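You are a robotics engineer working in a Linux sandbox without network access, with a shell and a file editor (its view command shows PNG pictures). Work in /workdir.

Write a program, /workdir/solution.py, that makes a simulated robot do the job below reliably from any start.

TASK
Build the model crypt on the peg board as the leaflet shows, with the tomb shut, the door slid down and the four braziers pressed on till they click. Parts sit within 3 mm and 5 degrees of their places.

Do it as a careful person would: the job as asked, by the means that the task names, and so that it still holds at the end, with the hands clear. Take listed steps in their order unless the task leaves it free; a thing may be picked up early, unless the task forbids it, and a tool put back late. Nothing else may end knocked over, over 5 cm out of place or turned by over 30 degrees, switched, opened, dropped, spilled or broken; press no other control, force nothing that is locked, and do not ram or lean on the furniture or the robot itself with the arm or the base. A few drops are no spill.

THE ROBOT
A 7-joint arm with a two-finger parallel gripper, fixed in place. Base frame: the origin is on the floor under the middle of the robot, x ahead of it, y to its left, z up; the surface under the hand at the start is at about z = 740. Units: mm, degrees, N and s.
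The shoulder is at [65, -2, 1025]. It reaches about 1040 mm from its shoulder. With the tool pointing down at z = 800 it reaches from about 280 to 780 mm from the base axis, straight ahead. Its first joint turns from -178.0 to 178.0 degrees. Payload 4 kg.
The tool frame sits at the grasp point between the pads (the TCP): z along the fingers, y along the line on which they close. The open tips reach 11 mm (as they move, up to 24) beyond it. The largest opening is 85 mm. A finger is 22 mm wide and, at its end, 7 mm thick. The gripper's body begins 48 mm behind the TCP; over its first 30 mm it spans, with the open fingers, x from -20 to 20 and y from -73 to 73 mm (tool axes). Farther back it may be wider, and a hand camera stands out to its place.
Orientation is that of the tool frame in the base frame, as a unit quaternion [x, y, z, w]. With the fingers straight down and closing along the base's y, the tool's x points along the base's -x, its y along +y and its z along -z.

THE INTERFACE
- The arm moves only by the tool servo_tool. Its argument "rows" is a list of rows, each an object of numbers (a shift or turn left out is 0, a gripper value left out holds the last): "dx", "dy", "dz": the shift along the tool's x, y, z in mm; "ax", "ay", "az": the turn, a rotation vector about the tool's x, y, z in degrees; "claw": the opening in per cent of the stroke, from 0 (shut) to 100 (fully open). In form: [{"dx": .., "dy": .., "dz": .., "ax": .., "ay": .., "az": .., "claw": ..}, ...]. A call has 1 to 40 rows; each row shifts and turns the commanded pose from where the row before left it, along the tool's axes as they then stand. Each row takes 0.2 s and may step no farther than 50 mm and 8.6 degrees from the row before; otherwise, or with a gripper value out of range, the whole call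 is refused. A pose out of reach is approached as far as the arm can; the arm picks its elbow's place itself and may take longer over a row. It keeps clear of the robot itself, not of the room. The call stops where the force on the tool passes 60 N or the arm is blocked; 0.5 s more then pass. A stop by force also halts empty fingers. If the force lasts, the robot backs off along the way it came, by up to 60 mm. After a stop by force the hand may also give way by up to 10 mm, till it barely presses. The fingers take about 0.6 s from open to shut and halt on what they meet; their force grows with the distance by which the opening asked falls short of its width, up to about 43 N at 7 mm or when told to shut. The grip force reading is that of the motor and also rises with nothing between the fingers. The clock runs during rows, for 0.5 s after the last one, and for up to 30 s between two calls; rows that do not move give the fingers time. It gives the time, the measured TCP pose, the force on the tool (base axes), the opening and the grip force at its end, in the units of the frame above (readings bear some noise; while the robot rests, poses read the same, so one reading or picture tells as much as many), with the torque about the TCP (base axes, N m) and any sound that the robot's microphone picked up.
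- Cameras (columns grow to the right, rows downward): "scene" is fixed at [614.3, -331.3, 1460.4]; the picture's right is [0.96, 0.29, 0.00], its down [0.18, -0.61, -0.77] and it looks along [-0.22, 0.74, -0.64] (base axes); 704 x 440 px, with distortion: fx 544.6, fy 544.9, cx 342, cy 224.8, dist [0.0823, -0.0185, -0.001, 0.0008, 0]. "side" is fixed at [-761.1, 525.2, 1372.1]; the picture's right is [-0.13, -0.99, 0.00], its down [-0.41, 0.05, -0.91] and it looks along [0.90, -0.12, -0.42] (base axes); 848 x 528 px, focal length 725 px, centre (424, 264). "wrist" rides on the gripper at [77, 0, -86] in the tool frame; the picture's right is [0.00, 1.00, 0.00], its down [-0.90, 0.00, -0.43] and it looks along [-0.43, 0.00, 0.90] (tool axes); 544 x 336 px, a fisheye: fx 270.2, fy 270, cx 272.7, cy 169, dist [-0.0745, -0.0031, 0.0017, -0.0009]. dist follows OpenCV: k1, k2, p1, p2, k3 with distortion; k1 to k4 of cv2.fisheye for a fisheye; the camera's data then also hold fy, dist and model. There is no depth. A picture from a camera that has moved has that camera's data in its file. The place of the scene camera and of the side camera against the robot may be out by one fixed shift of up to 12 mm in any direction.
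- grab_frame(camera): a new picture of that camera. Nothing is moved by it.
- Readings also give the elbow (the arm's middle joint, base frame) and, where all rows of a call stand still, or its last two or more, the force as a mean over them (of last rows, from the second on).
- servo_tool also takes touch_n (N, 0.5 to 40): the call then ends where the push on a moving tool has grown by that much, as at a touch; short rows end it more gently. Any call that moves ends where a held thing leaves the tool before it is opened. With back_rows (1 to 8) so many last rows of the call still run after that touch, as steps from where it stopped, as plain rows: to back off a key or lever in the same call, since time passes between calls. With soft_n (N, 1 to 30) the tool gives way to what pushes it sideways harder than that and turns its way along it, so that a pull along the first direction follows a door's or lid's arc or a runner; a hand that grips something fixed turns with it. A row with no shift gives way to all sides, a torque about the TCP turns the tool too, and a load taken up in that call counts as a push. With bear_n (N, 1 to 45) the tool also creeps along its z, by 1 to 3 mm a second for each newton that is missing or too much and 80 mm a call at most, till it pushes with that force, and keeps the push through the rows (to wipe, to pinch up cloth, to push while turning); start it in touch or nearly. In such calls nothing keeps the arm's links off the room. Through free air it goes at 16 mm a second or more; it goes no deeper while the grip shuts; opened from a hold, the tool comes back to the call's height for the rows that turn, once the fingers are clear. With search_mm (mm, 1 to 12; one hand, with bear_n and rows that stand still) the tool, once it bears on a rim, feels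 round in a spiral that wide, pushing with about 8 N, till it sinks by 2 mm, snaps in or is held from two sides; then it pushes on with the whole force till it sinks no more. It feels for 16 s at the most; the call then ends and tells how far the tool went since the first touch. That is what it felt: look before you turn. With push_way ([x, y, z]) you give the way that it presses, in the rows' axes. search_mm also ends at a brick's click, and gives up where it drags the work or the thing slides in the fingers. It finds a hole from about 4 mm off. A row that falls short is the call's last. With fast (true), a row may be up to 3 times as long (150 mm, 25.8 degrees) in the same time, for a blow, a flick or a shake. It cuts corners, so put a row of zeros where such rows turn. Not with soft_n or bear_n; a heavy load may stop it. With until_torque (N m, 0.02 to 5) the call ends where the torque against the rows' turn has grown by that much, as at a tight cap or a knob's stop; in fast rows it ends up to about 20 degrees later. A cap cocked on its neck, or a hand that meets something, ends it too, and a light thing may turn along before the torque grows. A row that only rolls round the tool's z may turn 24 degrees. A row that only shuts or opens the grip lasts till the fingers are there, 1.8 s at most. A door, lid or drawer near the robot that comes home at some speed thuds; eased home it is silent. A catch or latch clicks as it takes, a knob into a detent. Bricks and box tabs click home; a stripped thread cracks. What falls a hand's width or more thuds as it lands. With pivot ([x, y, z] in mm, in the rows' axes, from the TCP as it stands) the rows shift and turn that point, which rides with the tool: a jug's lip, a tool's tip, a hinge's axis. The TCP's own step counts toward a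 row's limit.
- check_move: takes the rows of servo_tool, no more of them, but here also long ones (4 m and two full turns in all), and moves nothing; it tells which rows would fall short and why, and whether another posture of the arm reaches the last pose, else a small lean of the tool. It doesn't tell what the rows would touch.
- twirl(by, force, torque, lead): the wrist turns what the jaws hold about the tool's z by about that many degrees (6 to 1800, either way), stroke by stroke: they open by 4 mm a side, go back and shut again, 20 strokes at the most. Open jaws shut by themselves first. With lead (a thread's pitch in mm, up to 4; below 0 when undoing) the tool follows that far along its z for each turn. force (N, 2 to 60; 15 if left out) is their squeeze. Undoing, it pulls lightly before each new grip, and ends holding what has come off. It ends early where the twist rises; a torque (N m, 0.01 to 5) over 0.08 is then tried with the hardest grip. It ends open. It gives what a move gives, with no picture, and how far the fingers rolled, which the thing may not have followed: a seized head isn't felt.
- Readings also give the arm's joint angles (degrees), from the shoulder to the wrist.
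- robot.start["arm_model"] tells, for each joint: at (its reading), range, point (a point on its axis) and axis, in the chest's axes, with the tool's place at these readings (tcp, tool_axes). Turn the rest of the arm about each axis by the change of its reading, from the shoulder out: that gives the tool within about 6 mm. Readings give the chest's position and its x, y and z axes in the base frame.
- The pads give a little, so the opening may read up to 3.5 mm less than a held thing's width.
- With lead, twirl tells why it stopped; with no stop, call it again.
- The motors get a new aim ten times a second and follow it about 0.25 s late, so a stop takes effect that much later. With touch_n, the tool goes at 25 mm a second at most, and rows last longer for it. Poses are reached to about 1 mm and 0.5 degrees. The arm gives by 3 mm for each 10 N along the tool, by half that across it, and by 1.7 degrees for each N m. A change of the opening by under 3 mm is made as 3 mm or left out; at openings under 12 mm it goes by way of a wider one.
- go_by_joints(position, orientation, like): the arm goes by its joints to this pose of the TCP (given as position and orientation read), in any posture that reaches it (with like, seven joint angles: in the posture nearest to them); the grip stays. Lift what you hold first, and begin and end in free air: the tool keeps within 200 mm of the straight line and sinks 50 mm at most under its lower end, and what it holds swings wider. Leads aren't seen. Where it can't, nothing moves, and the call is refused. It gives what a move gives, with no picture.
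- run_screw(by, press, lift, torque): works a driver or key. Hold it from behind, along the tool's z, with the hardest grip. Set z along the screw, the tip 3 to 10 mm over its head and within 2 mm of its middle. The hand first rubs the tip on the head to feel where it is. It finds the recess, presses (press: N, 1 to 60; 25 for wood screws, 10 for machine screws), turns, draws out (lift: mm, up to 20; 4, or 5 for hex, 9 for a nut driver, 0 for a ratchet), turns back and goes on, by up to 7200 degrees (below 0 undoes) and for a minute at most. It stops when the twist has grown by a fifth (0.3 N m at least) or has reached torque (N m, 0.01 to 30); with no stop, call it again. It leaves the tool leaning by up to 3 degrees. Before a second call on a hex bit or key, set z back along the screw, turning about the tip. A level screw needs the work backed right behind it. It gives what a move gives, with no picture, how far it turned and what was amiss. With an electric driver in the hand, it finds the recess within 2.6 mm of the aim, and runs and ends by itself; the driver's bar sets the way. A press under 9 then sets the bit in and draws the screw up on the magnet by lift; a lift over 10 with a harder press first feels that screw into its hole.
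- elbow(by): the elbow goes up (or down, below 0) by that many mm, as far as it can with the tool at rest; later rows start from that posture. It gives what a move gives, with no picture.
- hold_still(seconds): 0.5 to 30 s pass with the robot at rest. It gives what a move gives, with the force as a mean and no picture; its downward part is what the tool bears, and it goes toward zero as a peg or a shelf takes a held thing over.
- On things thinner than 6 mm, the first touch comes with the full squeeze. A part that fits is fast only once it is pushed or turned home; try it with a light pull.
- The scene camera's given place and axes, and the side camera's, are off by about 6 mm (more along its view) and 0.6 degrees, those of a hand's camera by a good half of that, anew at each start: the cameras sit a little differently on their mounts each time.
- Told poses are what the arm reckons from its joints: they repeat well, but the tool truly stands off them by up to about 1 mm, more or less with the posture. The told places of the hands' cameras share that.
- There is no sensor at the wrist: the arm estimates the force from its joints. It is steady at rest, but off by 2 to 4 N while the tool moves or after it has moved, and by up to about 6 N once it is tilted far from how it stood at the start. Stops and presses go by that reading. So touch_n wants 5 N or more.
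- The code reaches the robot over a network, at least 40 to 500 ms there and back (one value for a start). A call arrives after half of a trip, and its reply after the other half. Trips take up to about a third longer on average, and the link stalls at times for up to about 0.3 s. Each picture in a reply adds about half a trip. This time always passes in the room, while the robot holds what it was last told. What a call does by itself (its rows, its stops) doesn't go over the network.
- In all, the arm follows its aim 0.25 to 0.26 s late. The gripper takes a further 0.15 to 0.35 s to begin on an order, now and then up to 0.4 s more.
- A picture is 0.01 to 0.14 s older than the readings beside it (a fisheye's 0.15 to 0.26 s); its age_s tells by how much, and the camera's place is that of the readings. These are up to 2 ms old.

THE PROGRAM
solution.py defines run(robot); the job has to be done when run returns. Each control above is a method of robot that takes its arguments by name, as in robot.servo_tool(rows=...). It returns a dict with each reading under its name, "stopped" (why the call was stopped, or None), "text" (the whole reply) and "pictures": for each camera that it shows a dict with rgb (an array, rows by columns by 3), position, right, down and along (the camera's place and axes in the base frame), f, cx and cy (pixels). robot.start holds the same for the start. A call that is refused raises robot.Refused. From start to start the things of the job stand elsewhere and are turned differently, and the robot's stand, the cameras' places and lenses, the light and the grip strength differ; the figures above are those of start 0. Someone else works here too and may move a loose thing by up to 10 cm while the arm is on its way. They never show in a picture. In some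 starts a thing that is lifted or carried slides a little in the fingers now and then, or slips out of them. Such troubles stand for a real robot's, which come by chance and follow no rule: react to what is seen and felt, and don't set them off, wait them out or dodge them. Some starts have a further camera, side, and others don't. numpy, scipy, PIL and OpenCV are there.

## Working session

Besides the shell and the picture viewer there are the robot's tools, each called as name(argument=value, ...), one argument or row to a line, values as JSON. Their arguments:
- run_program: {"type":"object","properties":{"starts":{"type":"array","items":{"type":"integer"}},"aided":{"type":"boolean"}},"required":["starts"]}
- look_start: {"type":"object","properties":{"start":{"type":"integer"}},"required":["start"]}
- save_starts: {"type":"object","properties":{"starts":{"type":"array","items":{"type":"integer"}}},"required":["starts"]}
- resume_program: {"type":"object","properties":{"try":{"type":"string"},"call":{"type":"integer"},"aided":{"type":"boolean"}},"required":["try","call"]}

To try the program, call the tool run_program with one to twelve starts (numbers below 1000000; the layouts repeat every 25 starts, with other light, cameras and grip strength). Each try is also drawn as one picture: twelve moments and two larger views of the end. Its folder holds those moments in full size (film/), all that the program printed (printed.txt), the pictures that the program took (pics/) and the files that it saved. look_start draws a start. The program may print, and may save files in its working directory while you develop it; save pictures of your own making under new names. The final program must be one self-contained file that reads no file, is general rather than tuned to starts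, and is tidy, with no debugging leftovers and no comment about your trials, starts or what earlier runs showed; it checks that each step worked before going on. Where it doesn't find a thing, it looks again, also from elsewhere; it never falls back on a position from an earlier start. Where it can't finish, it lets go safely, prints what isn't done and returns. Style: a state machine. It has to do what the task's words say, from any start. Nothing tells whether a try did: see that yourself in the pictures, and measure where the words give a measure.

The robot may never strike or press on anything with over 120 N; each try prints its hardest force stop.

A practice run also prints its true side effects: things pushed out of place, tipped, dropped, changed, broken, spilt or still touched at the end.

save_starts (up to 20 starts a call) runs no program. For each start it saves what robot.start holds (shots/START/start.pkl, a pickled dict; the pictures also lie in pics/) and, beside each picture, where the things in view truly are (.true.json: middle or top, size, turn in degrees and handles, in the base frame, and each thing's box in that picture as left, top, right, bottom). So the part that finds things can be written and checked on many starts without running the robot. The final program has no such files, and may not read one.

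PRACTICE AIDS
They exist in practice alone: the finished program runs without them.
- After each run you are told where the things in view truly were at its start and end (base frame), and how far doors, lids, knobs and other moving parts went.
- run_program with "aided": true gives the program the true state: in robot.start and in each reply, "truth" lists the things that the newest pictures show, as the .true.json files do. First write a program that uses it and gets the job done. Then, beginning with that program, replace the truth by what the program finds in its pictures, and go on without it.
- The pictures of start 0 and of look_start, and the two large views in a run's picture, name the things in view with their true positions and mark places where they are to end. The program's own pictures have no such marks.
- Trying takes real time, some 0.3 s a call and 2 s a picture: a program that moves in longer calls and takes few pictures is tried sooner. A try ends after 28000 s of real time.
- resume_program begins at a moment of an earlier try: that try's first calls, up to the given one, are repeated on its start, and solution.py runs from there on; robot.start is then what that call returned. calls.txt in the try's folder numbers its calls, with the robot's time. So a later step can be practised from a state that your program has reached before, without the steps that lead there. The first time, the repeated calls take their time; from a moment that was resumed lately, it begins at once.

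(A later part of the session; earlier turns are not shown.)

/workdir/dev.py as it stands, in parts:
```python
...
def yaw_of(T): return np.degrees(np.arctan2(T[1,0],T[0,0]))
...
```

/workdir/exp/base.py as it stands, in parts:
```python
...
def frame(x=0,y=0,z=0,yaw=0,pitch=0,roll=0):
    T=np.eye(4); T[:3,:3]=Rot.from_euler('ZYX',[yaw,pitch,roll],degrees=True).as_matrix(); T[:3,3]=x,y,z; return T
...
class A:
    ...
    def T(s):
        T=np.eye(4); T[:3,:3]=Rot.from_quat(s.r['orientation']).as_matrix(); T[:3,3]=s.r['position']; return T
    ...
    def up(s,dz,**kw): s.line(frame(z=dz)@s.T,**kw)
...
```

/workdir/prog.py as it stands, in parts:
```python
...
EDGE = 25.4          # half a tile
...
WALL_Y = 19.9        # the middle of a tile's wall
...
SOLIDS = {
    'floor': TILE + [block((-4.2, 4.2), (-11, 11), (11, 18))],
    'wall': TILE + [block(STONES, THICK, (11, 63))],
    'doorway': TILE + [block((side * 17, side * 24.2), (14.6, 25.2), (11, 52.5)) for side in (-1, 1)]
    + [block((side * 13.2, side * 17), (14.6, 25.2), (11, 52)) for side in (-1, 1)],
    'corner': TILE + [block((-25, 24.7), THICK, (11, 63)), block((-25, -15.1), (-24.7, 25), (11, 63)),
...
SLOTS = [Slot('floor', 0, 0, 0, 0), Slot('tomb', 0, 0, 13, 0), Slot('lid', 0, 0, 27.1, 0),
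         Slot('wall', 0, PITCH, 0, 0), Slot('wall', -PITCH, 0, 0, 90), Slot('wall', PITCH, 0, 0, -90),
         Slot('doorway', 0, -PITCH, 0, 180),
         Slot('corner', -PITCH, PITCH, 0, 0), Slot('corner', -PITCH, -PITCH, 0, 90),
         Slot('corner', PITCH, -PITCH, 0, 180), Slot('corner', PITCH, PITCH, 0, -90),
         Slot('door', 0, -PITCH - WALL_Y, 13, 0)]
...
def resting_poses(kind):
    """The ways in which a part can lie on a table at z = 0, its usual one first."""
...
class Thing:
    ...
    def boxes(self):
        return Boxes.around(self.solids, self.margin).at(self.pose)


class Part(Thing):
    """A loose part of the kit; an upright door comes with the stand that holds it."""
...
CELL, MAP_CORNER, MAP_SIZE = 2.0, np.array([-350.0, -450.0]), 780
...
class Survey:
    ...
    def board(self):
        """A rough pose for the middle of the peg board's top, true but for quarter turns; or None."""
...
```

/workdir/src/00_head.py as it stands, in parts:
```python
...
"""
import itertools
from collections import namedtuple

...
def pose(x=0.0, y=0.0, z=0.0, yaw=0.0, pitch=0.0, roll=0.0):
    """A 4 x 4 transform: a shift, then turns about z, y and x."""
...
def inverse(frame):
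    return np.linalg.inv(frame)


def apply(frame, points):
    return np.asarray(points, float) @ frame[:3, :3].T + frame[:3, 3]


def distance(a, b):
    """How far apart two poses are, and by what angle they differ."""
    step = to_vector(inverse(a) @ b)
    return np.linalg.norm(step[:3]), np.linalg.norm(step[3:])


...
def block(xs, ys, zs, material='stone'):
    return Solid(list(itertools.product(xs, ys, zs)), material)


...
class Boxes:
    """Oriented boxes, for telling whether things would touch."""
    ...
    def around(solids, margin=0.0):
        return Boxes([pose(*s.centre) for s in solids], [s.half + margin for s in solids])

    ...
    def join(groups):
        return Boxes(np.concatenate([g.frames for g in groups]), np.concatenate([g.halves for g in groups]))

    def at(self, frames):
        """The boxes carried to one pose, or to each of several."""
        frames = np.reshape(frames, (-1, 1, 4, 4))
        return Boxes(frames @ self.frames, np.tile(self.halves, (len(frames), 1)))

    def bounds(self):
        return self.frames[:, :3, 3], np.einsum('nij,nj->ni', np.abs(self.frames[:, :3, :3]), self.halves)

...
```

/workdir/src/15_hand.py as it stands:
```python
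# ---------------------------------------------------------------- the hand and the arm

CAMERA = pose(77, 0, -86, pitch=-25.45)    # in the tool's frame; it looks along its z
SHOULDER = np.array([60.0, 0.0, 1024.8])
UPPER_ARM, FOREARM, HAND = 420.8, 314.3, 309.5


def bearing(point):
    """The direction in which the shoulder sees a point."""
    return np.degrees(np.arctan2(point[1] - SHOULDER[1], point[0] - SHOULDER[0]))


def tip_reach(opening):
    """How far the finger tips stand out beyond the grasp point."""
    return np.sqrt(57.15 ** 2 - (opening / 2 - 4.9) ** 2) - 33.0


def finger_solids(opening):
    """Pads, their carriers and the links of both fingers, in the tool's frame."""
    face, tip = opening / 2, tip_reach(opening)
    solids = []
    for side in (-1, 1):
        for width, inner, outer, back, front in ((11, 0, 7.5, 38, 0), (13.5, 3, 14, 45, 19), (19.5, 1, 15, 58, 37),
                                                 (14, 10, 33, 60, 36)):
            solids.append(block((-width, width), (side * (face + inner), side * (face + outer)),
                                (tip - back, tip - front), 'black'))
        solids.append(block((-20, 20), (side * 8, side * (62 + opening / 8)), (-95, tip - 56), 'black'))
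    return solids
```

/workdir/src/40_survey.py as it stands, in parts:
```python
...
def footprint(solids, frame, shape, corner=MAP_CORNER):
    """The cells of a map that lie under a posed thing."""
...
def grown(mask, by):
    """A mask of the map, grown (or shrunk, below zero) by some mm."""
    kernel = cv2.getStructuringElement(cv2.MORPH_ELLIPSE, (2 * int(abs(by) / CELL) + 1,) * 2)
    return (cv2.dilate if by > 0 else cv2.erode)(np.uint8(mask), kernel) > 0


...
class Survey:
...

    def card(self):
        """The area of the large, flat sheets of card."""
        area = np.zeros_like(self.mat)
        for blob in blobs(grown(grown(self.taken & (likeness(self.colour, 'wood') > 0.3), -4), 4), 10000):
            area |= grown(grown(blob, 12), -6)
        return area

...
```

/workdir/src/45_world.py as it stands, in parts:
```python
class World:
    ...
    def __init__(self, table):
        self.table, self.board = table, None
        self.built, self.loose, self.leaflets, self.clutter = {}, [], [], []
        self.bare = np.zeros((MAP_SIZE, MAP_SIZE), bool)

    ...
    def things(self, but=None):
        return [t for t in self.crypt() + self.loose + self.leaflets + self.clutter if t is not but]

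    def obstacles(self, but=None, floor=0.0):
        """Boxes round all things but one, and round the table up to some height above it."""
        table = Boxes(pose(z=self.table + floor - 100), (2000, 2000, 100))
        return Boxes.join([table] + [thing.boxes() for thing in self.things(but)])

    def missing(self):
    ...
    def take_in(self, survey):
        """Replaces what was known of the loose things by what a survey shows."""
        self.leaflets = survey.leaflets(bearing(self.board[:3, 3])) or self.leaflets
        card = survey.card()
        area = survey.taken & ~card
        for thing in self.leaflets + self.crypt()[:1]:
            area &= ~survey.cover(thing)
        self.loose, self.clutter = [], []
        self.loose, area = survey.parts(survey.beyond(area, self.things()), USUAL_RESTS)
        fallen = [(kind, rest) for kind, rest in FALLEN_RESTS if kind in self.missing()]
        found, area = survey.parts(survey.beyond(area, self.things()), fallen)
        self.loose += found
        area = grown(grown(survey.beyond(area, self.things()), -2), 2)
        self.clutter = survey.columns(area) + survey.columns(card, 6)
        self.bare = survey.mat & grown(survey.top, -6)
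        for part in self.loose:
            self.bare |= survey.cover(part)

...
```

```bash
cd /workdir && cat /tmp/t8.out && python - <<'EOF'
import re
p='/workdir/src/15_hand.py'
open(p,'w').write('''# ---------------------------------------------------------------- the hand and the arm

CAMERA = pose(77, 0, -86, pitch=-25.45)    # in the tool's frame; it looks along its z
FULLY_OPEN = 85.0
HOUSING = [block((-20, 20), (-40, 40), (-80, -48)), block((-42, 42), (-42, 42), (-150, -78)),
           block((40, 98), (-20, 20), (-125, -72)), block((0, 90), (-50, 50), (-185, -135)),
           block((-74, -38), (-19, 19), (-130, -76)), block((-49, 49), (-35, 35), (-365, -140)),
           block((-35, 35), (-49, 49), (-365, -140)), block((-75, 75), (-75, 75), (-365, -255))]
SHOULDER = np.array([60.0, 0.0, 1024.8])
UPPER_ARM, FOREARM, HAND = 420.8, 314.3, 309.5

# The joints but the third, which stays near zero: the range that is used, and how wide its uneasy ends are.
LOWEST_JOINTS = np.array([-60, -60, 16, -100, 15, -162])
HIGHEST_JOINTS = np.array([150, 120, 138, 100, 110, 162])
UNEASY = np.array([10, 10, 20, 40, 15, 45])


def bearing(point):
    """The direction in which the shoulder sees a point."""
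    return np.degrees(np.arctan2(point[1] - SHOULDER[1], point[0] - SHOULDER[0]))


def around_shoulder(radius, direction, z):
    return np.r_[SHOULDER[:2] + radius * pose(yaw=direction)[:2, 0], z]


def tip_reach(opening):
    """How far the finger tips stand out beyond the grasp point."""
    return np.sqrt(57.15 ** 2 - (opening / 2 - 4.9) ** 2) - 33.0


@functools.lru_cache(maxsize=None)
def finger_solids(opening):
    """Pads, their carriers and the links of both fingers, in the tool's frame."""
    face, tip = opening / 2, tip_reach(opening)
    solids = []
    for side in (-1, 1):
        for width, inner, outer, back, front in ((11, 0, 7.5, 38, 0), (13.5, 3, 14, 45, 19), (19.5, 1, 15, 58, 37),
                                                 (14, 10, 33, 60, 36)):
            solids.append(block((-width, width), (side * (face + inner), side * (face + outer)),
                                (tip - back, tip - front), 'black'))
        solids.append(block((-20, 20), (side * 8, side * (62 + opening / 8)), (-95, tip - 56), 'black'))
    return solids


@functools.lru_cache(maxsize=None)
def hand_boxes(opening):
    return Boxes.join([Boxes.around(finger_solids(opening)), Boxes.around(HOUSING, 3)])


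def tool_pose(joints):
    swing, lift, bend, twist, flex, roll = joints
    return pose(*SHOULDER, yaw=swing, pitch=lift) @ pose(z=UPPER_ARM, pitch=bend) \\
        @ pose(z=FOREARM, yaw=-twist, pitch=flex) @ pose(z=HAND, yaw=180 - roll)


def joints_for(tools):
    """The joint angles for one tool pose or for many, with the elbow up."""
    def corner(a, b, opposite):
        return np.arccos(np.clip((a ** 2 + b ** 2 - opposite ** 2) / (2 * a * b), -1, 1))

    wrist = tools[..., :3, 3] - HAND * tools[..., :3, 2] - SHOULDER
    span = np.linalg.norm(wrist, axis=-1)
    swing = np.arctan2(wrist[..., 1], wrist[..., 0])
    lift = np.arccos(wrist[..., 2] / span) - corner(UPPER_ARM, span, FOREARM)
    bend = np.pi - corner(UPPER_ARM, FOREARM, span)
    forearm = Rotation.from_euler('ZY', np.stack([swing, lift + bend], -1)).as_matrix()
    hand = np.swapaxes(forearm, -1, -2) @ tools[..., :3, :3]
    twist = -np.arctan2(hand[..., 1, 2], hand[..., 0, 2])
    flex = np.arccos(np.clip(hand[..., 2, 2], -1, 1))
    roll = np.arctan2(hand[..., 2, 1], hand[..., 2, 0])
    return np.degrees(np.stack([swing, lift, bend, twist, flex, roll], -1))


def strain(tools):
    """Zero for tool poses that the arm reaches with ease, more near its limits, infinite beyond them."""
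    joints = joints_for(tools)
    spare = np.minimum(joints - LOWEST_JOINTS, HIGHEST_JOINTS - joints) / UNEASY
    return np.where(spare.min(-1) < 0, np.inf, np.sum(np.clip(1 - spare, 0, 1) ** 2, -1))


def leaned(tool):
    """The tool pose, leaning about its grasp point as far as it takes to bring the wrist within reach."""
    radial = pose(*tool[:3, 3], yaw=bearing(tool[:3, 3]))
    for lean in np.arange(0, 45, 0.5):
        result = radial @ pose(pitch=-lean) @ inverse(radial) @ tool
        if joints_for(result)[2] >= LOWEST_JOINTS[2]:
            break
    return result


def raised(tool, height):
    return leaned(pose(z=height) @ tool)


''')
s=open('/workdir/src/00_head.py').read().replace('import itertools\n','import enum\nimport functools\nimport itertools\n').replace('from collections import namedtuple','from collections import Counter, namedtuple')
open('/workdir/src/00_head.py','w').write(s)
EOF
python - <<'EOF'
import sys; sys.path.insert(0,'/workdir')
from dev import *
q=np.array([30,20,90,25,60,-100.]); print(joints_for(tool_pose(q)), strain(np.array([tool_pose(q)]*2)))
Ws=pickle.load(open('/workdir/worlds.pkl','rb'))
for s,W in Ws.items():
    r,c=np.nonzero(W.bare); P=MAP_CORNER+CELL*np.c_[c,r]-SHOULDER[:2]
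    print(s,[int((P@pose(yaw=a)[:2,0]).max()) for a in range(15,80,10)],int(np.hypot(*(W.board[:2,3]-SHOULDER[:2]))),[(int(yaw_of(f.pose)),int((f.pose[:2,3]-SHOULDER[:2])@pose(yaw=yaw_of(f.pose))[:2,0])) for f in W.leaflets])
EOF
```

```text
1 board [-0. -0.  0.] 2.5 17.2 leaf [(44, 429), (43, 431)] 16 cols [300, 300, 300, 50, 45, 60, 45, 40]
    0.3948295579793394 set() brazi0.46(braz 4 0)
Traceback (most recent call last):
  File "/tmp/t8.py", line 16, in <module>
    ims.append(world_picture(W,450))
               ~~~~~~~~~~~~~^^^^^^^
  File "/workdir/dev.py", line 44, in world_picture
    h=p.solids[0].half[2]*2; S=[block((0,200),p.solids[0].corners[[0,2],1],(0,1))] if L is W.leaflets else p.solids
                                ~~~~~^^^^^^^^^^^^^^^^^^^^^^^^^^^^^^^^^^^^^^^^^^^^
  File "/workdir/prog.py", line 104, in block
    return Solid(list(itertools.product(xs, ys, zs)), material)
  File "/workdir/prog.py", line 67, in __init__
    self.planes = np.unique(ConvexHull(self.corners).equations.round(5), axis=0)
                            ~~~~~~~~~~^^^^^^^^^^^^^^
  File "scipy/spatial/_qhull.pyx", line 2492, in scipy.spatial._qhull.ConvexHull.__init__
  File "scipy/spatial/_qhull.pyx", line 356, in scipy.spatial._qhull._Qhull.__init__
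scipy.spatial._qhull.QhullError: QH6154 Qhull precision error: Initial simplex is flat (facet 1 is coplanar with the interior point)

While executing:  | qhull i Qt
Options selected for Qhull 2020.2.r 2020/08/31:
  run-id 1549540933  incidence  Qtriangulate  _pre-merge  _zero-centrum
  _max-width 2e+02  Error-roundoff 2.7e-13  _one-merge 1.9e-12
  _near-inside 9.3e-12  Visible-distance 5.3e-13  U-max-coplanar 5.3e-13
  Width-outside 1.1e-12  _wide-facet 3.2e-12  _maxoutside 2.1e-12

precision problems (corrected unless 'Q0' or an error)
      2 degenerate hyperplanes recomputed with gaussian elimination
      2 nearly singular or axis-parallel hyperplanes
      2 zero divisors during back substitute
      3 zero divisors during gaussian elimination

The input to qhull appears to be less than 3 dimensional, or a
computation has overflowed.

Qhull could not construct a clearly convex simplex from points:
- p2(v4):     0 1.3e+02     0
- p1(v3):     0 1.3e+02     1
- p4(v2): 2e+02 1.3e+02     0
- p0(v1):     0 1.3e+02     0

The center point is coplanar with a facet, or a vertex is coplanar
with a neighboring facet.  The maximum round off error for
computing distances is 2.7e-13.  The center point, facets and distances
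to the center point are as follows:

center point       50    129.2     0.25

facet p1 p4 p0 distance=    0
facet p2 p4 p0 distance=    0
facet p2 p1 p0 distance=  -50
facet p2 p1 p4 distance=    0

These points either have a maximum or minimum x-coordinate, or
they maximize the determinant for k coordinates.  Trial points
are first selected from points that maximize a coordinate.

The min and max coordinates for each dimension are:
  0:         0       200  difference=  200
  1:     129.2     129.2  difference=    0
  2:         0         1  difference=    1

If the input should be full dimensional, you have several options that
may determine an initial simplex:
  - use 'QJ'  to joggle the input and make it full dimensional
  - use 'QbB' to scale the points to the unit cube
  - use 'QR0' to randomly rotate the input for different maximum points
  - use 'Qs'  to search all points for the initial simplex
  - use 'En'  to specify a maximum roundoff error less than 2.7e-13.
  - trace execution with 'T3' to see the determinant for each point.

If the input is lower dimensional:
  - use 'QJ' to joggle the input and make it full dimensional
  - use 'Qbk:0Bk:0' to delete coordinate k from the input.  You should
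    pick the coordinate with the least range.  The hull will have the
    correct topology.
  - determine the flat containing the points, rotate the points
    into a coordinate plane, and delete the other coordinates.
  - add one or more points to make the input full dimensional.

[  30.   20.   90.   25.   60. -100.] [0. 0.]
1 [1103, 1090, 1043, 991, 1022, 1022, 1036] 623 [(44, 788), (43, 742)]
2 [1051, 1073, 1065, 1036, 1073, 1086, 1068] 630 [(41, 816), (45, 841)]
3 [1083, 1097, 1077, 1050, 1077, 1072, 1065] 692 [(44, 848), (45, 892)]
5 [1106, 1093, 1047, 989, 1018, 1018, 1035] 610 [(45, 788), (46, 759)]
8 [1023, 1043, 1032, 991, 1034, 1050, 1057] 486 [(40, 749), (45, 791)]
11 [1096, 1081, 1039, 1040, 1067, 1062, 1049] 692 [(45, 839), (47, 784)]
20 [1057, 1060, 1054, 1039, 1050, 1036, 1037] 638 [(41, 775), (45, 842)]
21 [1025, 1036, 1063, 1091, 1105, 1084, 1064] 672 [(41, 856), (45, 890)]
```

View /workdir/v/a.png

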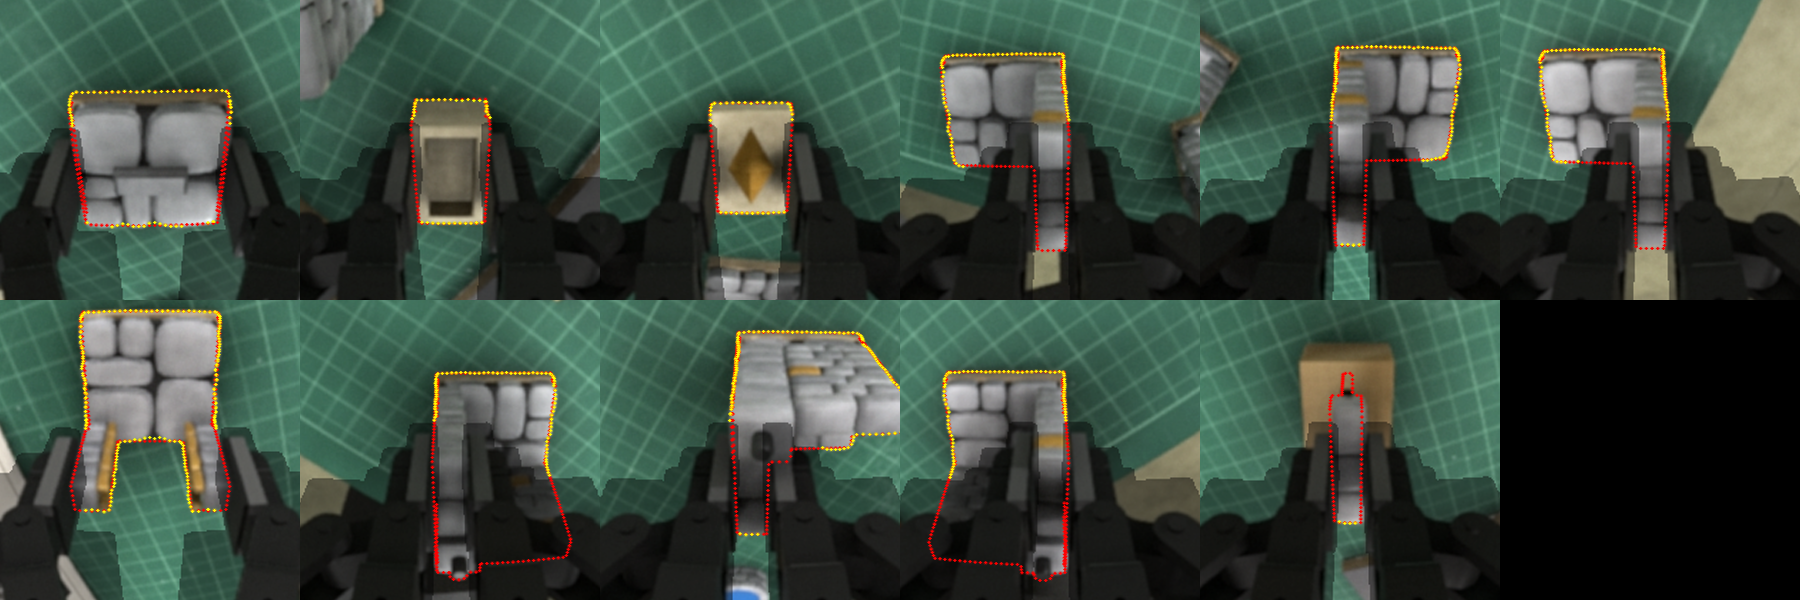

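```bash
cd /workdir && sed -i 's/p.solids\[0\].corners\[\[0,2\],1\]/p.solids[0].corners[[0,1],1]/' dev.py && cat > src/50_plan.py <<'EOF'
# ---------------------------------------------------------------- planning

RISE = 100.0         # the height over its place at which a part is carried
PLAY = 6.0           # the room between each open finger and the part
MOST_TILT = 55.0     # of the tool, from upright
TILTS = np.arange(-52.5, 53, 7.5)

# Where a part can be pinched: a point, the turn of the closing line from the part's y, the width there,
# how far past the point the finger tips may go, and a cost for the less sure holds.
Site = namedtuple('Site', 'point yaw width depth cost')
BY_THE_BASE = [Site((0, 0, 9), yaw, 2 * EDGE, 7, 3) for yaw in (0, 90)]
SITES = {
    'floor': BY_THE_BASE,
    'wall': [Site((0, WALL_Y, 52), 0, 11, 13, 0), Site((0, WALL_Y, 50), 90, 50, 12, 1)] + BY_THE_BASE,
    'doorway': [Site((0, WALL_Y, 42), 90, 50, 12, 0)] + BY_THE_BASE
    + [Site((side * 20, WALL_Y, 42), 0, 11, 12, 3) for side in (-1, 1)],
    'corner': [Site((along, WALL_Y, 52), 0, 11, 13, along / 20) for along in (9, 15, 20)]
    + [Site((-WALL_Y, -along, 52), 90, 11, 13, along / 20) for along in (9, 15, 20)]
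    + [Site((0, WALL_Y, 50), 90, 50, 12, 3), Site((-WALL_Y, 0, 50), 0, 50, 12, 3)] + BY_THE_BASE,
    'tomb': [Site((0, 0, 11), 90, 24, 8, 0), Site((0, 0, 11), 0, 42, 8, 0.5)],
    'lid': [Site((0, 0, 8), 90, 26, 5.5, 0), Site((0, 0, 8), 0, 44, 5.5, 0.5)],
    'door': [Site((0, 0, 46), 0, 11, 8, 0), Site((0, 0, 45), 90, 49, 3, 3)],
    'brazier': [Site((0, 0, 14), yaw, 18, 7, 0) for yaw in range(0, 180, 30)],
}
PAD_SPOTS = [(1.0, 0, 0.0), (1.0, 5, 0.3), (1.0, -5, 0.3), (0.7, 5, 0.8), (0.7, -5, 0.8), (0.55, 7, 1.6),
             (0.55, -7, 1.6)]    # the share of a site's depth, the shift across the pads, the cost
LIKE_TURNS = {'tomb': (0, 180), 'lid': (0, 180), 'door': (0, 180), 'brazier': range(0, 360, 15)}

Grasp = namedtuple('Grasp', 'pose width cost')    # the pose is the tool's, in the part's frame
Move = namedtuple('Move', 'cost part grasp target')


def seats(slot, board):
    """The poses that a part may have in its slot."""
    return [board @ pose(slot.x, slot.y, slot.z, slot.yaw + turn) for turn in LIKE_TURNS.get(slot.kind, [0])]


def grasps(part):
    """All ways of pinching a part from above as it lies."""
    for site in SITES[part.kind]:
        frame = pose(*site.point, yaw=site.yaw)
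        up = part.pose[2, :3] @ frame[:3, :3]
        if abs(up[1]) < 0.2:
            frame = frame @ pose(pitch=np.degrees(np.arctan2(up[0], up[2])))
            for tilt, (share, shift, cost), turn in itertools.product(TILTS, PAD_SPOTS, (0, 180)):
                pads = pose(shift, 0, share * site.depth - tip_reach(site.width), turn)
                yield Grasp(frame @ pose(pitch=180 + tilt) @ pads, site.width, site.cost + cost)


def uprightness(part):
    return 1.0 if part.kind == 'brazier' else part.pose[2, 2]


class Planner:
    """Finds grasps, places to set things down, and ways for the hand through the known world."""

    def __init__(self, world):
        self.world = world

    def efforts(self, frame, tools, corners):
        """The cost of holding a posed part with each of some tool poses; infinite where it can't be done."""
        tools = frame @ tools
        tilt = np.degrees(np.arccos(np.clip(-tools[:, 2, 2], -1, 1)))
        lowest = (corners @ frame[2, :3]).min(1) + frame[2, 3]
        good = (tilt < MOST_TILT) & (np.abs(tools[:, 2, 1]) < 0.2) & (lowest > self.world.table + 1.5)
        return np.where(good, strain(tools) + (tilt / 25) ** 1.5, np.inf)

    @staticmethod
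    def crowding(tool, width, obstacles):
        """The cost of coming down to a tool pose between obstacles; infinite where the hand would touch them."""
        way = np.array([raised(tool, height) for height in (0, 12, 25, 45, 70, RISE)])
        hand = Boxes.join([hand_boxes(width).at(tool), hand_boxes(width + 2 * PLAY).at(way),
                           hand_boxes(FULLY_OPEN).at(way[-1])])
        gap = hand.gap(obstacles)
        if gap < 1 or np.isinf(strain(way)).any():
            return np.inf
        return 3 * (1 - gap / 10) ** 2 + 0.3 * distance(tool, way[3])[1]

    def moves(self, part, targets, obstacles=None):
        """The ways of taking a part to one of some target poses, the cheapest first."""
        if obstacles is None:
            obstacles = self.world.obstacles(but=part)
        options = list(grasps(part))
        if not options or not targets:
            return
        tools = np.array([grasp.pose for grasp in options])
        corners = np.array([apply(grasp.pose, hand_boxes(grasp.width).corners()) for grasp in options])
        costs = self.efforts(part.pose, tools, corners) + [grasp.cost for grasp in options]
        costs = costs + np.array([self.efforts(target, tools, corners) for target in targets])
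        own = Boxes.around(part.solids)

        @functools.lru_cache(maxsize=None)
        def picking(k):
            grasp = options[k]
            if hand_boxes(grasp.width + 2 * PLAY).at(grasp.pose).gap(own) < 2.5:
                return np.inf
            return self.crowding(part.pose @ grasp.pose, grasp.width, obstacles)

        ready = []
        for number in np.argsort(costs, axis=None)[:np.isfinite(costs).sum()]:
            t, k = divmod(int(number), len(options))
            while ready and ready[0].cost <= costs[t, k] + 0.1:
                yield ready.pop(0)
            if np.isfinite(picking(k)):
                placing = self.crowding(targets[t] @ options[k].pose, options[k].width, obstacles)
                if np.isfinite(placing):
                    ready.append(Move(costs[t, k] + picking(k) + placing, part, options[k], targets[t]))
                    ready.sort(key=lambda move: move.cost)
        yield from ready

    def free_spots(self, part, count):
        """Spots on the bare mat within easy reach where there is room to set a part down."""
        world = self.world
        free = world.bare.copy()
        for thing in world.things(but=part):
            free &= footprint(thing.solids, thing.pose, free.shape) == 0
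        room = CELL * cv2.distanceTransform(np.uint8(free), cv2.DIST_L2, 5)
        places = MAP_CORNER + CELL * np.moveaxis(np.indices(free.shape)[::-1], 0, -1)
        radius = np.linalg.norm(places - SHOULDER[:2], axis=-1)
        merit = np.minimum(room, 80) - 0.12 * np.abs(radius - 480) \
            - 0.02 * np.linalg.norm(places - world.board[:2, 3], axis=-1)
        merit[(room < 45) | (radius < 320) | (radius > 690)] = -np.inf
        spots = []
        while len(spots) < count and np.isfinite(merit.max()):
            spots.append(places[np.unravel_index(merit.argmax(), merit.shape)])
            merit[np.linalg.norm(places - spots[-1], axis=-1) < 80] = -np.inf
        return spots

    def rests(self, part, spots):
        """Poses in which a part can be left at the spots, the most upright rests first."""
        rests = resting_poses(part.kind)
        rests = rests[:1] if part.kind == 'brazier' else rests[part.kind == 'door':]
        for rest in sorted(rests, key=lambda rest: -rest[2, 2]):
            middle = apply(rest, Part(part.kind, np.eye(4)).place)
            yield [pose(x, y, self.world.table, yaw) @ pose(-middle[0], -middle[1]) @ rest
                   for x, y in spots for yaw in range(0, 360, 30)]

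    def stage(self, part, goals):
        """A move to the bare mat after which a part can reach one of the goals, or is nearer to upright."""
        obstacles, spots = self.world.obstacles(but=part), self.free_spots(part, 3)
        choices = list(self.rests(part, spots))
        for targets in choices:
            tried = []
            for move in self.moves(part, targets, obstacles):
                if any(move.target is target for target in tried):
                    continue
                tried.append(move.target)
                staged = Part(part.kind, move.target)
                better = [t for poses in choices for t in poses if t[2, 2] > uprightness(staged) + 0.3]
                if next(self.moves(staged, better or goals, obstacles), None):
                    return move
                if len(tried) == len(targets):
                    break
        return None

    def direct(self, slot):
        """The cheapest move of a loose part straight into a slot, or None."""
        goals = seats(slot, self.world.board)
        moves = [next(self.moves(part, goals), None) for part in self.world.loose if part.kind == slot.kind]
        return min(filter(None, moves), key=lambda move: move.cost, default=None)

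    def route(self, start, goal, boxes):
        """Tool poses that lead the boxes round the hand from one pose to another, clear of all things."""
        obstacles = self.world.obstacles(floor=80)
        wanted = min(15, boxes.at([start, goal]).gap(obstacles, 20) - 2)

        def vias(tool):
            inward = around_shoulder(430, bearing(tool[:3, 3]), self.world.table + 320) - tool[:3, 3]
            return [[], [raised(tool, 60)], [raised(tool, 150)], [raised(tool, 40), leaned(pose(*inward) @ tool)]]

        ways = [sweep([start] + first + last[::-1] + [goal]) for first in vias(start) for last in vias(goal)]
        best, best_gap = None, -np.inf
        for way in sorted(ways, key=len):
            gap = boxes.at(way).gap(obstacles, 20)
            if gap >= wanted:
                return way
            if gap > best_gap:
                best, best_gap = way, gap
        return best


def sweep(stations):
    """Tool poses a row apart that lead through the stations as the joints would."""
    way = []
    for start, goal in zip(stations, stations[1:]):
        first, last = joints_for(start), joints_for(goal)
        fine = [tool_pose(first + share * (last - first)) for share in np.linspace(0, 1, 9)]
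        rows = 8 * max(max(np.divide(distance(a, b), (38, 7.5))) for a, b in zip(fine, fine[1:]))
        way += [tool_pose(first + share * (last - first)) for share in np.linspace(0, 1, int(rows) + 2)[1:-1]]
        way.append(goal)
    return way


EOF
python - <<'EOF'
s=open('/workdir/src/00_head.py').read()
s=s.replace('''    def bounds(self):
''','''    def corners(self):
        signs = np.array(list(itertools.product((-1, 1), repeat=3)))
        return (np.einsum('nij,nkj->nki', self.frames[:, :3, :3], self.halves[:, None] * signs)
                + self.frames[:, None, :3, 3]).reshape(-1, 3)

    def bounds(self):
''')
open('/workdir/src/00_head.py','w').write(s)
s=open('/workdir/src/45_world.py').read()
s=s.replace('''    def obstacles(self, but=None, floor=0.0):
        """Boxes round all things but one, and round the table up to some height above it."""
        table = Boxes(pose(z=self.table + floor - 100), (2000, 2000, 100))
        return Boxes.join([table] + [thing.boxes() for thing in self.things(but)])
''','''    def obstacles(self, but=None, floor=-20.0):
        """Boxes round all things but one, round the table up to some height above it, and behind the table."""
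        table = Boxes(pose(z=self.table + floor - 100), (2000, 2000, 100))
        return Boxes.join([table] + self.walls + [thing.boxes() for thing in self.things(but)])
''')
s=s.replace("self.built, self.loose, self.leaflets, self.clutter = {}, [], [], []","self.built, self.loose, self.leaflets, self.clutter, self.walls = {}, [], [], [], []")
s=s.replace('''        self.bare = survey.mat & grown(survey.top, -6)
''','''        self.walls = survey.walls(bearing(self.board[:3, 3]))
        self.bare = survey.mat & grown(survey.top, -6)
''')
open('/workdir/src/45_world.py','w').write(s)
s=open('/workdir/src/40_survey.py').read()
s=s.replace('''    def card(self):
''','''    def walls(self, facing):
        """Boxes that stand for whatever lies beyond the far edges of the mat."""
        frames = [pose(z=self.table, yaw=facing + turn) for turn in range(-40, 41, 5)]
        return [Boxes(frame @ pose((self.points[self.top > 0] @ frame[:3, 0]).max() + 130), (100, 2000, 2000))
                for frame in frames]

    def card(self):
''')
open('/workdir/src/40_survey.py','w').write(s)
EOF
python /tmp/t8.py
```

```text
1 board [-0. -0.  0.] 2.4 19.0 leaf [(44, 429), (43, 431)] 16 cols [300, 300, 300, 50, 45, 60, 45, 40]
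    0.3948295579793394 set() brazi0.46(braz 4 0)
2 board [-0. -0. -0.] 1.6 18.0 leaf [(41, 438), (45, 258)] 16 cols [300, 300, 300, 60, 45, 50, 55, 40, 55, 300]
    0.42915982203433106 set() 
3 board [-0. -0. -0.] 1.6 17.5 leaf [(44, 438), (45, 281)] 16 cols [55, 300, 45, 50, 50, 40, 300]
    0.4042453707482359 set() 
5 board [ 0. -0. -0.] 2.2 17.2 leaf [(45, 428), (46, 428)] 16 cols [300, 300, 300, 50, 45, 60, 45, 40]
    0.4066448818130689 set() 
8 board [ 0. -0. -0.] 2.1 20.3 leaf [(40, 441), (45, 333)] 16 cols [300, 300, 300, 60, 45, 50, 55, 45, 300, 300]
    0.43875459377176945 set() brazi0.44(braz 3 2)
11 board [ 0. -0.  0.] 1.7 21.3 leaf [(45, 428), (47, 426)] 16 cols [300, 300, 300, 50, 45, 50, 45, 35, 300]
    0.3805719106487457 set() 
20 board [-0. -0. -0.] 2.3 22.3 leaf [(41, 437), (45, 313)] 16 cols [300, 300, 55, 40, 50, 40, 40, 300]
    0.4069610692966264 set() 
21 board [-0. -0.  0.] 2.0 23.3 leaf [(41, 438), (45, 231)] 16 cols [300, 60, 45, 50, 45, 40, 300]
    0.4445081656118017 set() 
```

View /workdir/v/a.png

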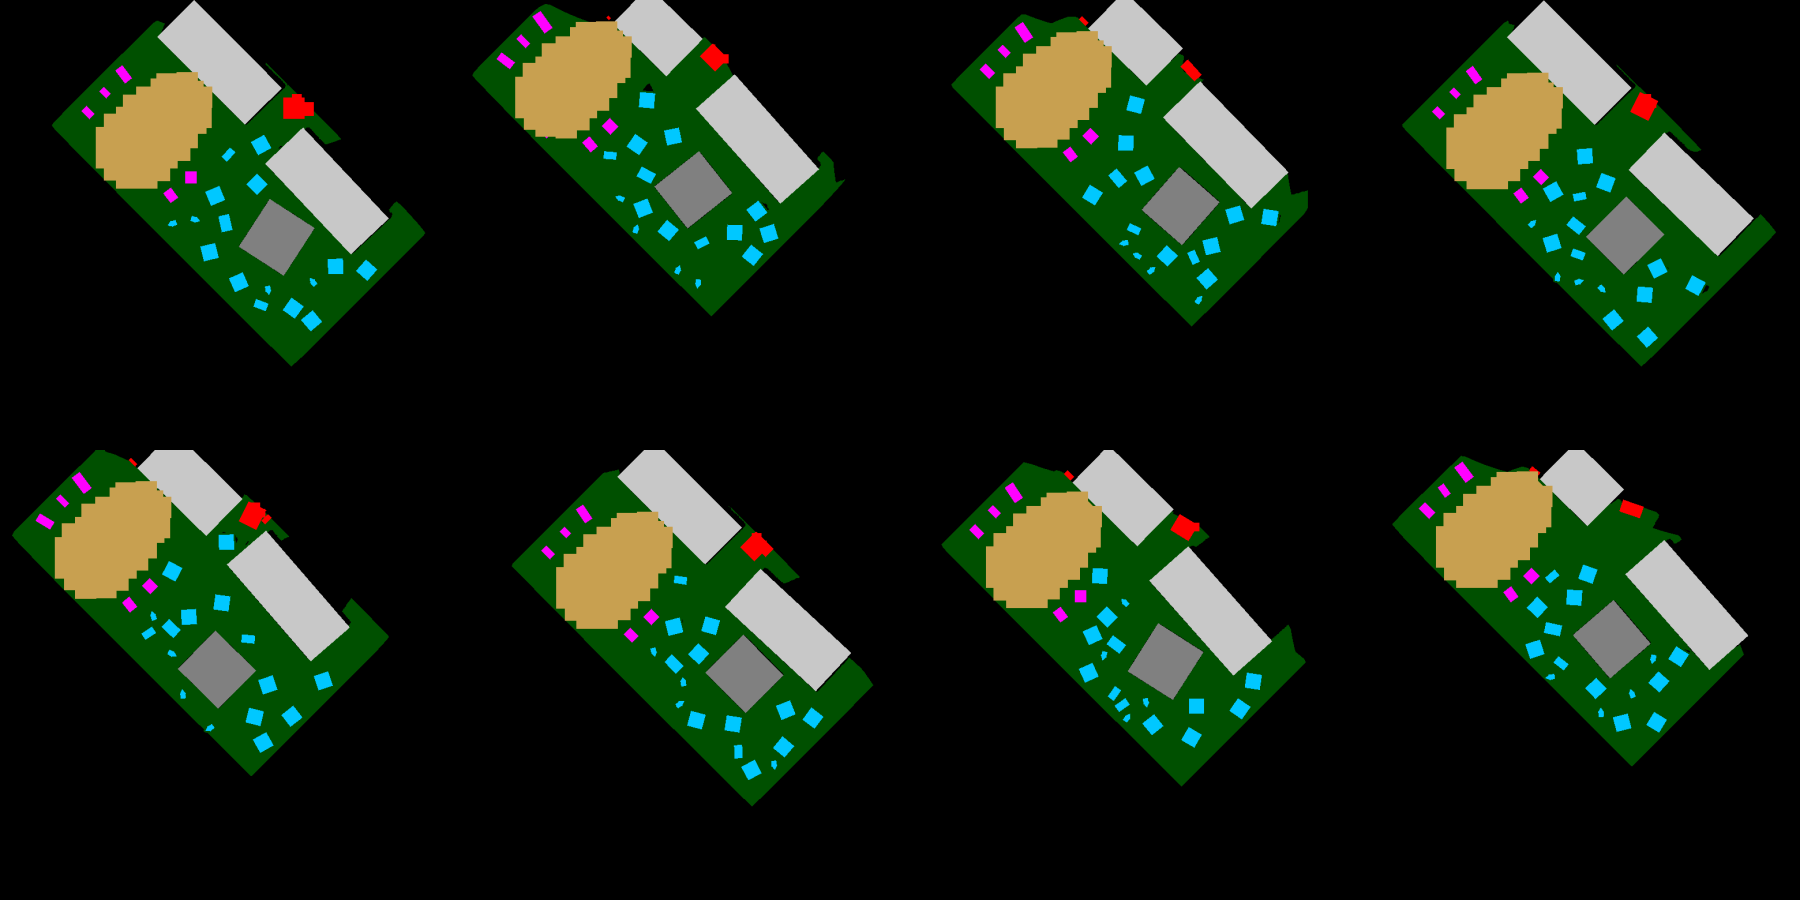

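```bash
cd /workdir && cat > /tmp/t9.py <<'EOF'
import sys; sys.path.insert(0,'/workdir')
from dev import *
Ws=pickle.load(open('/workdir/worlds.pkl','rb'))
def tilt(T): return np.degrees(np.arccos(-T[2,2]))
for s,W in Ws.items():
    P=Planner(W); out=[]; t0=time.time(); tool=leaned(pose(*around_shoulder(450,40,1050),yaw=220,pitch=180)); gaps=[]; rows=0; tmax=0
    for slot in SLOTS:
        for k in range(4):
            t=time.time(); m=P.direct(slot); direct=m is not None
            if not m:
                ms=[P.stage(p,seats(slot,W.board)) for p in W.loose if p.kind==slot.kind]
                m=min(filter(None,ms),key=lambda m:m.cost,default=None)
            tmax=max(tmax,time.time()-t)
            if not m: out.append(slot.kind[:4]+':NONE'); break
            A=raised(m.part.pose@m.grasp.pose,RISE); B=raised(m.target@m.grasp.pose,RISE)
            b=hand_boxes(85.); w=P.route(tool,A,b); gaps.append(b.at(w).gap(W.obstacles(floor=80),20)); rows+=len(w)
            W.loose.remove(m.part)
            b=Boxes.join([hand_boxes(m.grasp.width),Boxes.around(SOLIDS[slot.kind]).at(inverse(m.grasp.pose))]); w=P.route(A,B,b); gaps.append(b.at(w).gap(W.obstacles(floor=80),20)); rows+=len(w)
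            tool=B
            out.append(f"{slot.kind[:2]}{'' if direct else '*'}{m.cost:.1f}/{tilt(m.part.pose@m.grasp.pose):.0f}")
            if direct: W.built[slot]=inverse(W.board)@m.target; break
            W.loose.append(Part(slot.kind,m.target))
    print(s,f'{time.time()-t0:.0f}s max {tmax:.1f} gap {min(gaps):.0f} rows {rows}',' '.join(out))
EOF
python /tmp/t9.py
```

```text
1 19s max 1.7 gap 19 rows 504 floo:NONE to0.0/0 li4.5/7 wa0.0/0 wa0.0/0 wa0.0/0 do0.0/0 co1.3/0 co1.1/0 co2.4/15 co*3.9/15 co1.3/0 do1.8/0 br7.2/52 br7.7/30 br*0.0/0 br7.3/38 br*2.0/0 br8.1/30
2 16s max 2.2 gap 17 rows 527 fl4.8/0 to0.9/0 li2.9/0 wa0.1/0 wa0.3/8 wa*1.0/8 wa1.0/0 do2.3/0 co1.3/0 co1.1/0 co3.4/22 co2.2/8 do1.8/0 br6.8/45 br7.2/45 br7.7/38 br8.6/30
3 16s max 1.3 gap 18 rows 565 fl*5.7/22 fl4.9/0 to1.0/0 li5.9/0 wa1.9/15 wa0.1/0 wall:NONE do0.0/0 co2.1/8 co1.1/0 co0.8/7 co*4.8/30 co1.2/7 do1.8/0 br7.2/45 br8.0/30 br*0.0/0 br6.8/45 br*0.0/0 br8.4/30
5 16s max 2.1 gap 15 rows 443 fl4.8/0 to0.9/0 li4.0/0 wa0.0/0 wa0.0/0 wa0.4/0 do0.0/0 co1.3/0 co1.1/0 co1.1/0 co3.1/15 do1.8/0 br7.2/45 br6.8/45 br7.7/45 br*0.0/0 br7.9/30
8 26s max 4.3 gap 18 rows 536 fl4.8/0 to0.9/0 li3.6/7 wa0.0/0 wa0.0/0 wa0.9/15 do0.0/0 co1.3/0 co1.1/0 co1.1/0 corn:NONE do1.8/0 br*0.0/0 br7.2/45 br*0.0/0 br9.5/30 br*0.6/0 br7.2/45 br*4.0/0 br5.4/30
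11 18s max 2.2 gap 16 rows 514 floo:NONE to1.8/8 li2.5/0 wa0.0/0 wa0.0/0 wa*1.0/15 wa2.9/15 do1.0/15 co1.3/0 co1.1/0 co2.3/15 co2.1/8 do2.6/8 br6.8/45 br7.5/45 br*0.0/0 br7.2/45 br*0.2/0 br7.2/45
20 19s max 2.9 gap 16 rows 457 fl4.8/0 to1.4/0 li4.5/0 wa0.1/0 wa0.0/0 wa0.0/0 door:NONE co1.3/0 co0.5/0 co0.6/0 co4.3/22 do0.0/0 br7.1/45 br7.7/30 br*0.0/0 br7.0/45 br*0.0/0 br7.3/45
21 19s max 2.4 gap 19 rows 676 fl5.5/8 to2.5/7 li4.1/0 wa0.0/0 wa0.0/0 wa1.6/8 do0.0/0 co1.3/0 co1.5/8 co*2.2/23 co1.6/7 co*3.0/22 co2.3/8 do1.8/0 br6.8/45 br7.9/30 br*0.0/0 br7.7/45 br*0.0/0 br8.0/30
```

```bash
cd /workdir && cat > /tmp/t10.py <<'EOF'
import sys; sys.path.insert(0,'/workdir')
from dev import *
Ws=pickle.load(open('/workdir/worlds.pkl','rb'))
def tilt(T): return np.degrees(np.arccos(-T[2,2]))
for s,kind in ((1,'floor'),(11,'floor'),(3,'wall'),(8,'corner'),(20,'doorway')):
    W=Ws[s]; P=Planner(W)
    for p in W.loose:
        if p.kind!=kind: continue
        G=list(grasps(p)); tools=np.array([g.pose for g in G]); corners=np.array([apply(g.pose,hand_boxes(g.width).corners()) for g in G])
        e=P.efforts(p.pose,tools,corners); ob=W.obstacles(but=p); own=Boxes.around(p.solids)
        ok=[k for k in range(len(G)) if np.isfinite(e[k])]
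        ok2=[k for k in ok if hand_boxes(G[k].width+12).at(G[k].pose).gap(own)>=2.5]
        ok3=[k for k in ok2 if np.isfinite(P.crowding(p.pose@G[k].pose,G[k].width,ob))]
        print(s,kind,'r',int(np.hypot(*(p.pose[:2,3]-SHOULDER[:2]))),'rel yaw',int(yaw_of(p.pose)-bearing(p.place)),len(G),len(ok),len(ok2),len(ok3),'spots',len(P.free_spots(p,3)))
        if not ok3:
            for k in sorted(ok2,key=lambda k:e[k])[:400:12][:8]:
                T=p.pose@G[k].pose; way=np.array([raised(T,h) for h in (0,12,25,45,70,RISE)])
                hb=hand_boxes(G[k].width+12).at(way)
                print('   ',int(tilt(T)),G[k].width,strain(way),[(getattr(t,'kind',type(t).__name__+str(int(t.solids[0].half[2]*2))),round(hb.gap(t.boxes()),1)) for t in W.things(but=p) if hb.gap(t.boxes())<2],hb.gap(Boxes.join(W.walls)))
EOF
python /tmp/t10.py
```

```text
1 floor r 876 rel yaw -143 420 3 3 0 spots 3
    44 50.8 [0.09 0.08 0.08 0.07 0.08 0.12] [('corner', np.float64(-16.1))] 10.0
11 floor r 866 rel yaw 41 420 4 4 0 spots 3
    45 50.8 [0.15 0.13 0.13 0.12 0.14 0.19] [('doorway', np.float64(-29.3)), ('wall', np.float64(-13.7))] 10.0
3 wall r 717 rel yaw 28 840 287 210 172 spots 3
3 wall r 663 rel yaw -20 840 343 269 263 spots 3
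3 wall r 940 rel yaw 149 840 14 14 0 spots 3
    52 11 [0.22 0.21 0.19 0.19 0.21 0.28] [('Thing315', np.float64(-1.7))] 10.0
    52 11 [0.68 0.65 0.63 0.63 0.7  0.89] [('Thing315', np.float64(-3.0))] 10.0
8 corner r 712 rel yaw -13 2100 817 593 557 spots 3
8 corner r 506 rel yaw 55 2100 1519 1044 918 spots 3
8 corner r 628 rel yaw -158 2100 1184 889 822 spots 3
8 corner r 873 rel yaw 27 2100 191 56 0 spots 3
    29 50 [0.14 0.17 0.2  0.27 0.42 0.77] [('Thing315', np.float64(-36.9))] 10.0
    37 50 [0. 0. 0. 0. 0. 0.] [('Thing315', np.float64(-39.2))] 10.0
    29 50 [0.63 0.69 0.78 1.   0.84 0.85] [('Thing315', np.float64(-39.0))] 10.0
    45 50 [0. 0. 0. 0. 0. 0.] [('Thing315', np.float64(-35.8))] 10.0
    52 50 [0.19 0.16 0.13 0.08 0.04 0.01] [('Thing315', np.float64(-38.9))] 10.0
20 doorway r 869 rel yaw 151 1050 103 103 0 spots 3
    30 11 [0.   0.   0.   0.01 0.04 0.12] [('Thing315', np.float64(-8.6))] 10.0
    30 11 [0.25 0.28 0.31 0.39 0.53 0.85] [('Thing315', np.float64(-8.6))] 10.0
    37 11 [0.   0.01 0.01 0.02 0.04 0.06] [('Thing315', np.float64(-10.8))] 10.0
    37 11 [0.1  0.11 0.13 0.16 0.23 0.36] [('Thing315', np.float64(-9.7))] 10.0
    44 11 [0. 0. 0. 0. 0. 0.] [('Thing315', np.float64(-9.7))] 10.0
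    44 11 [0. 0. 0. 0. 0. 0.] [('Thing315', np.float64(-9.5))] 10.0
    44 11 [0. 0. 0. 0. 0. 0.] [('Thing315', np.float64(-5.0))] 10.0
    52 11 [0.12 0.1  0.07 0.04 0.02 0.  ] [('Thing315', np.float64(-17.1))] 10.0
```

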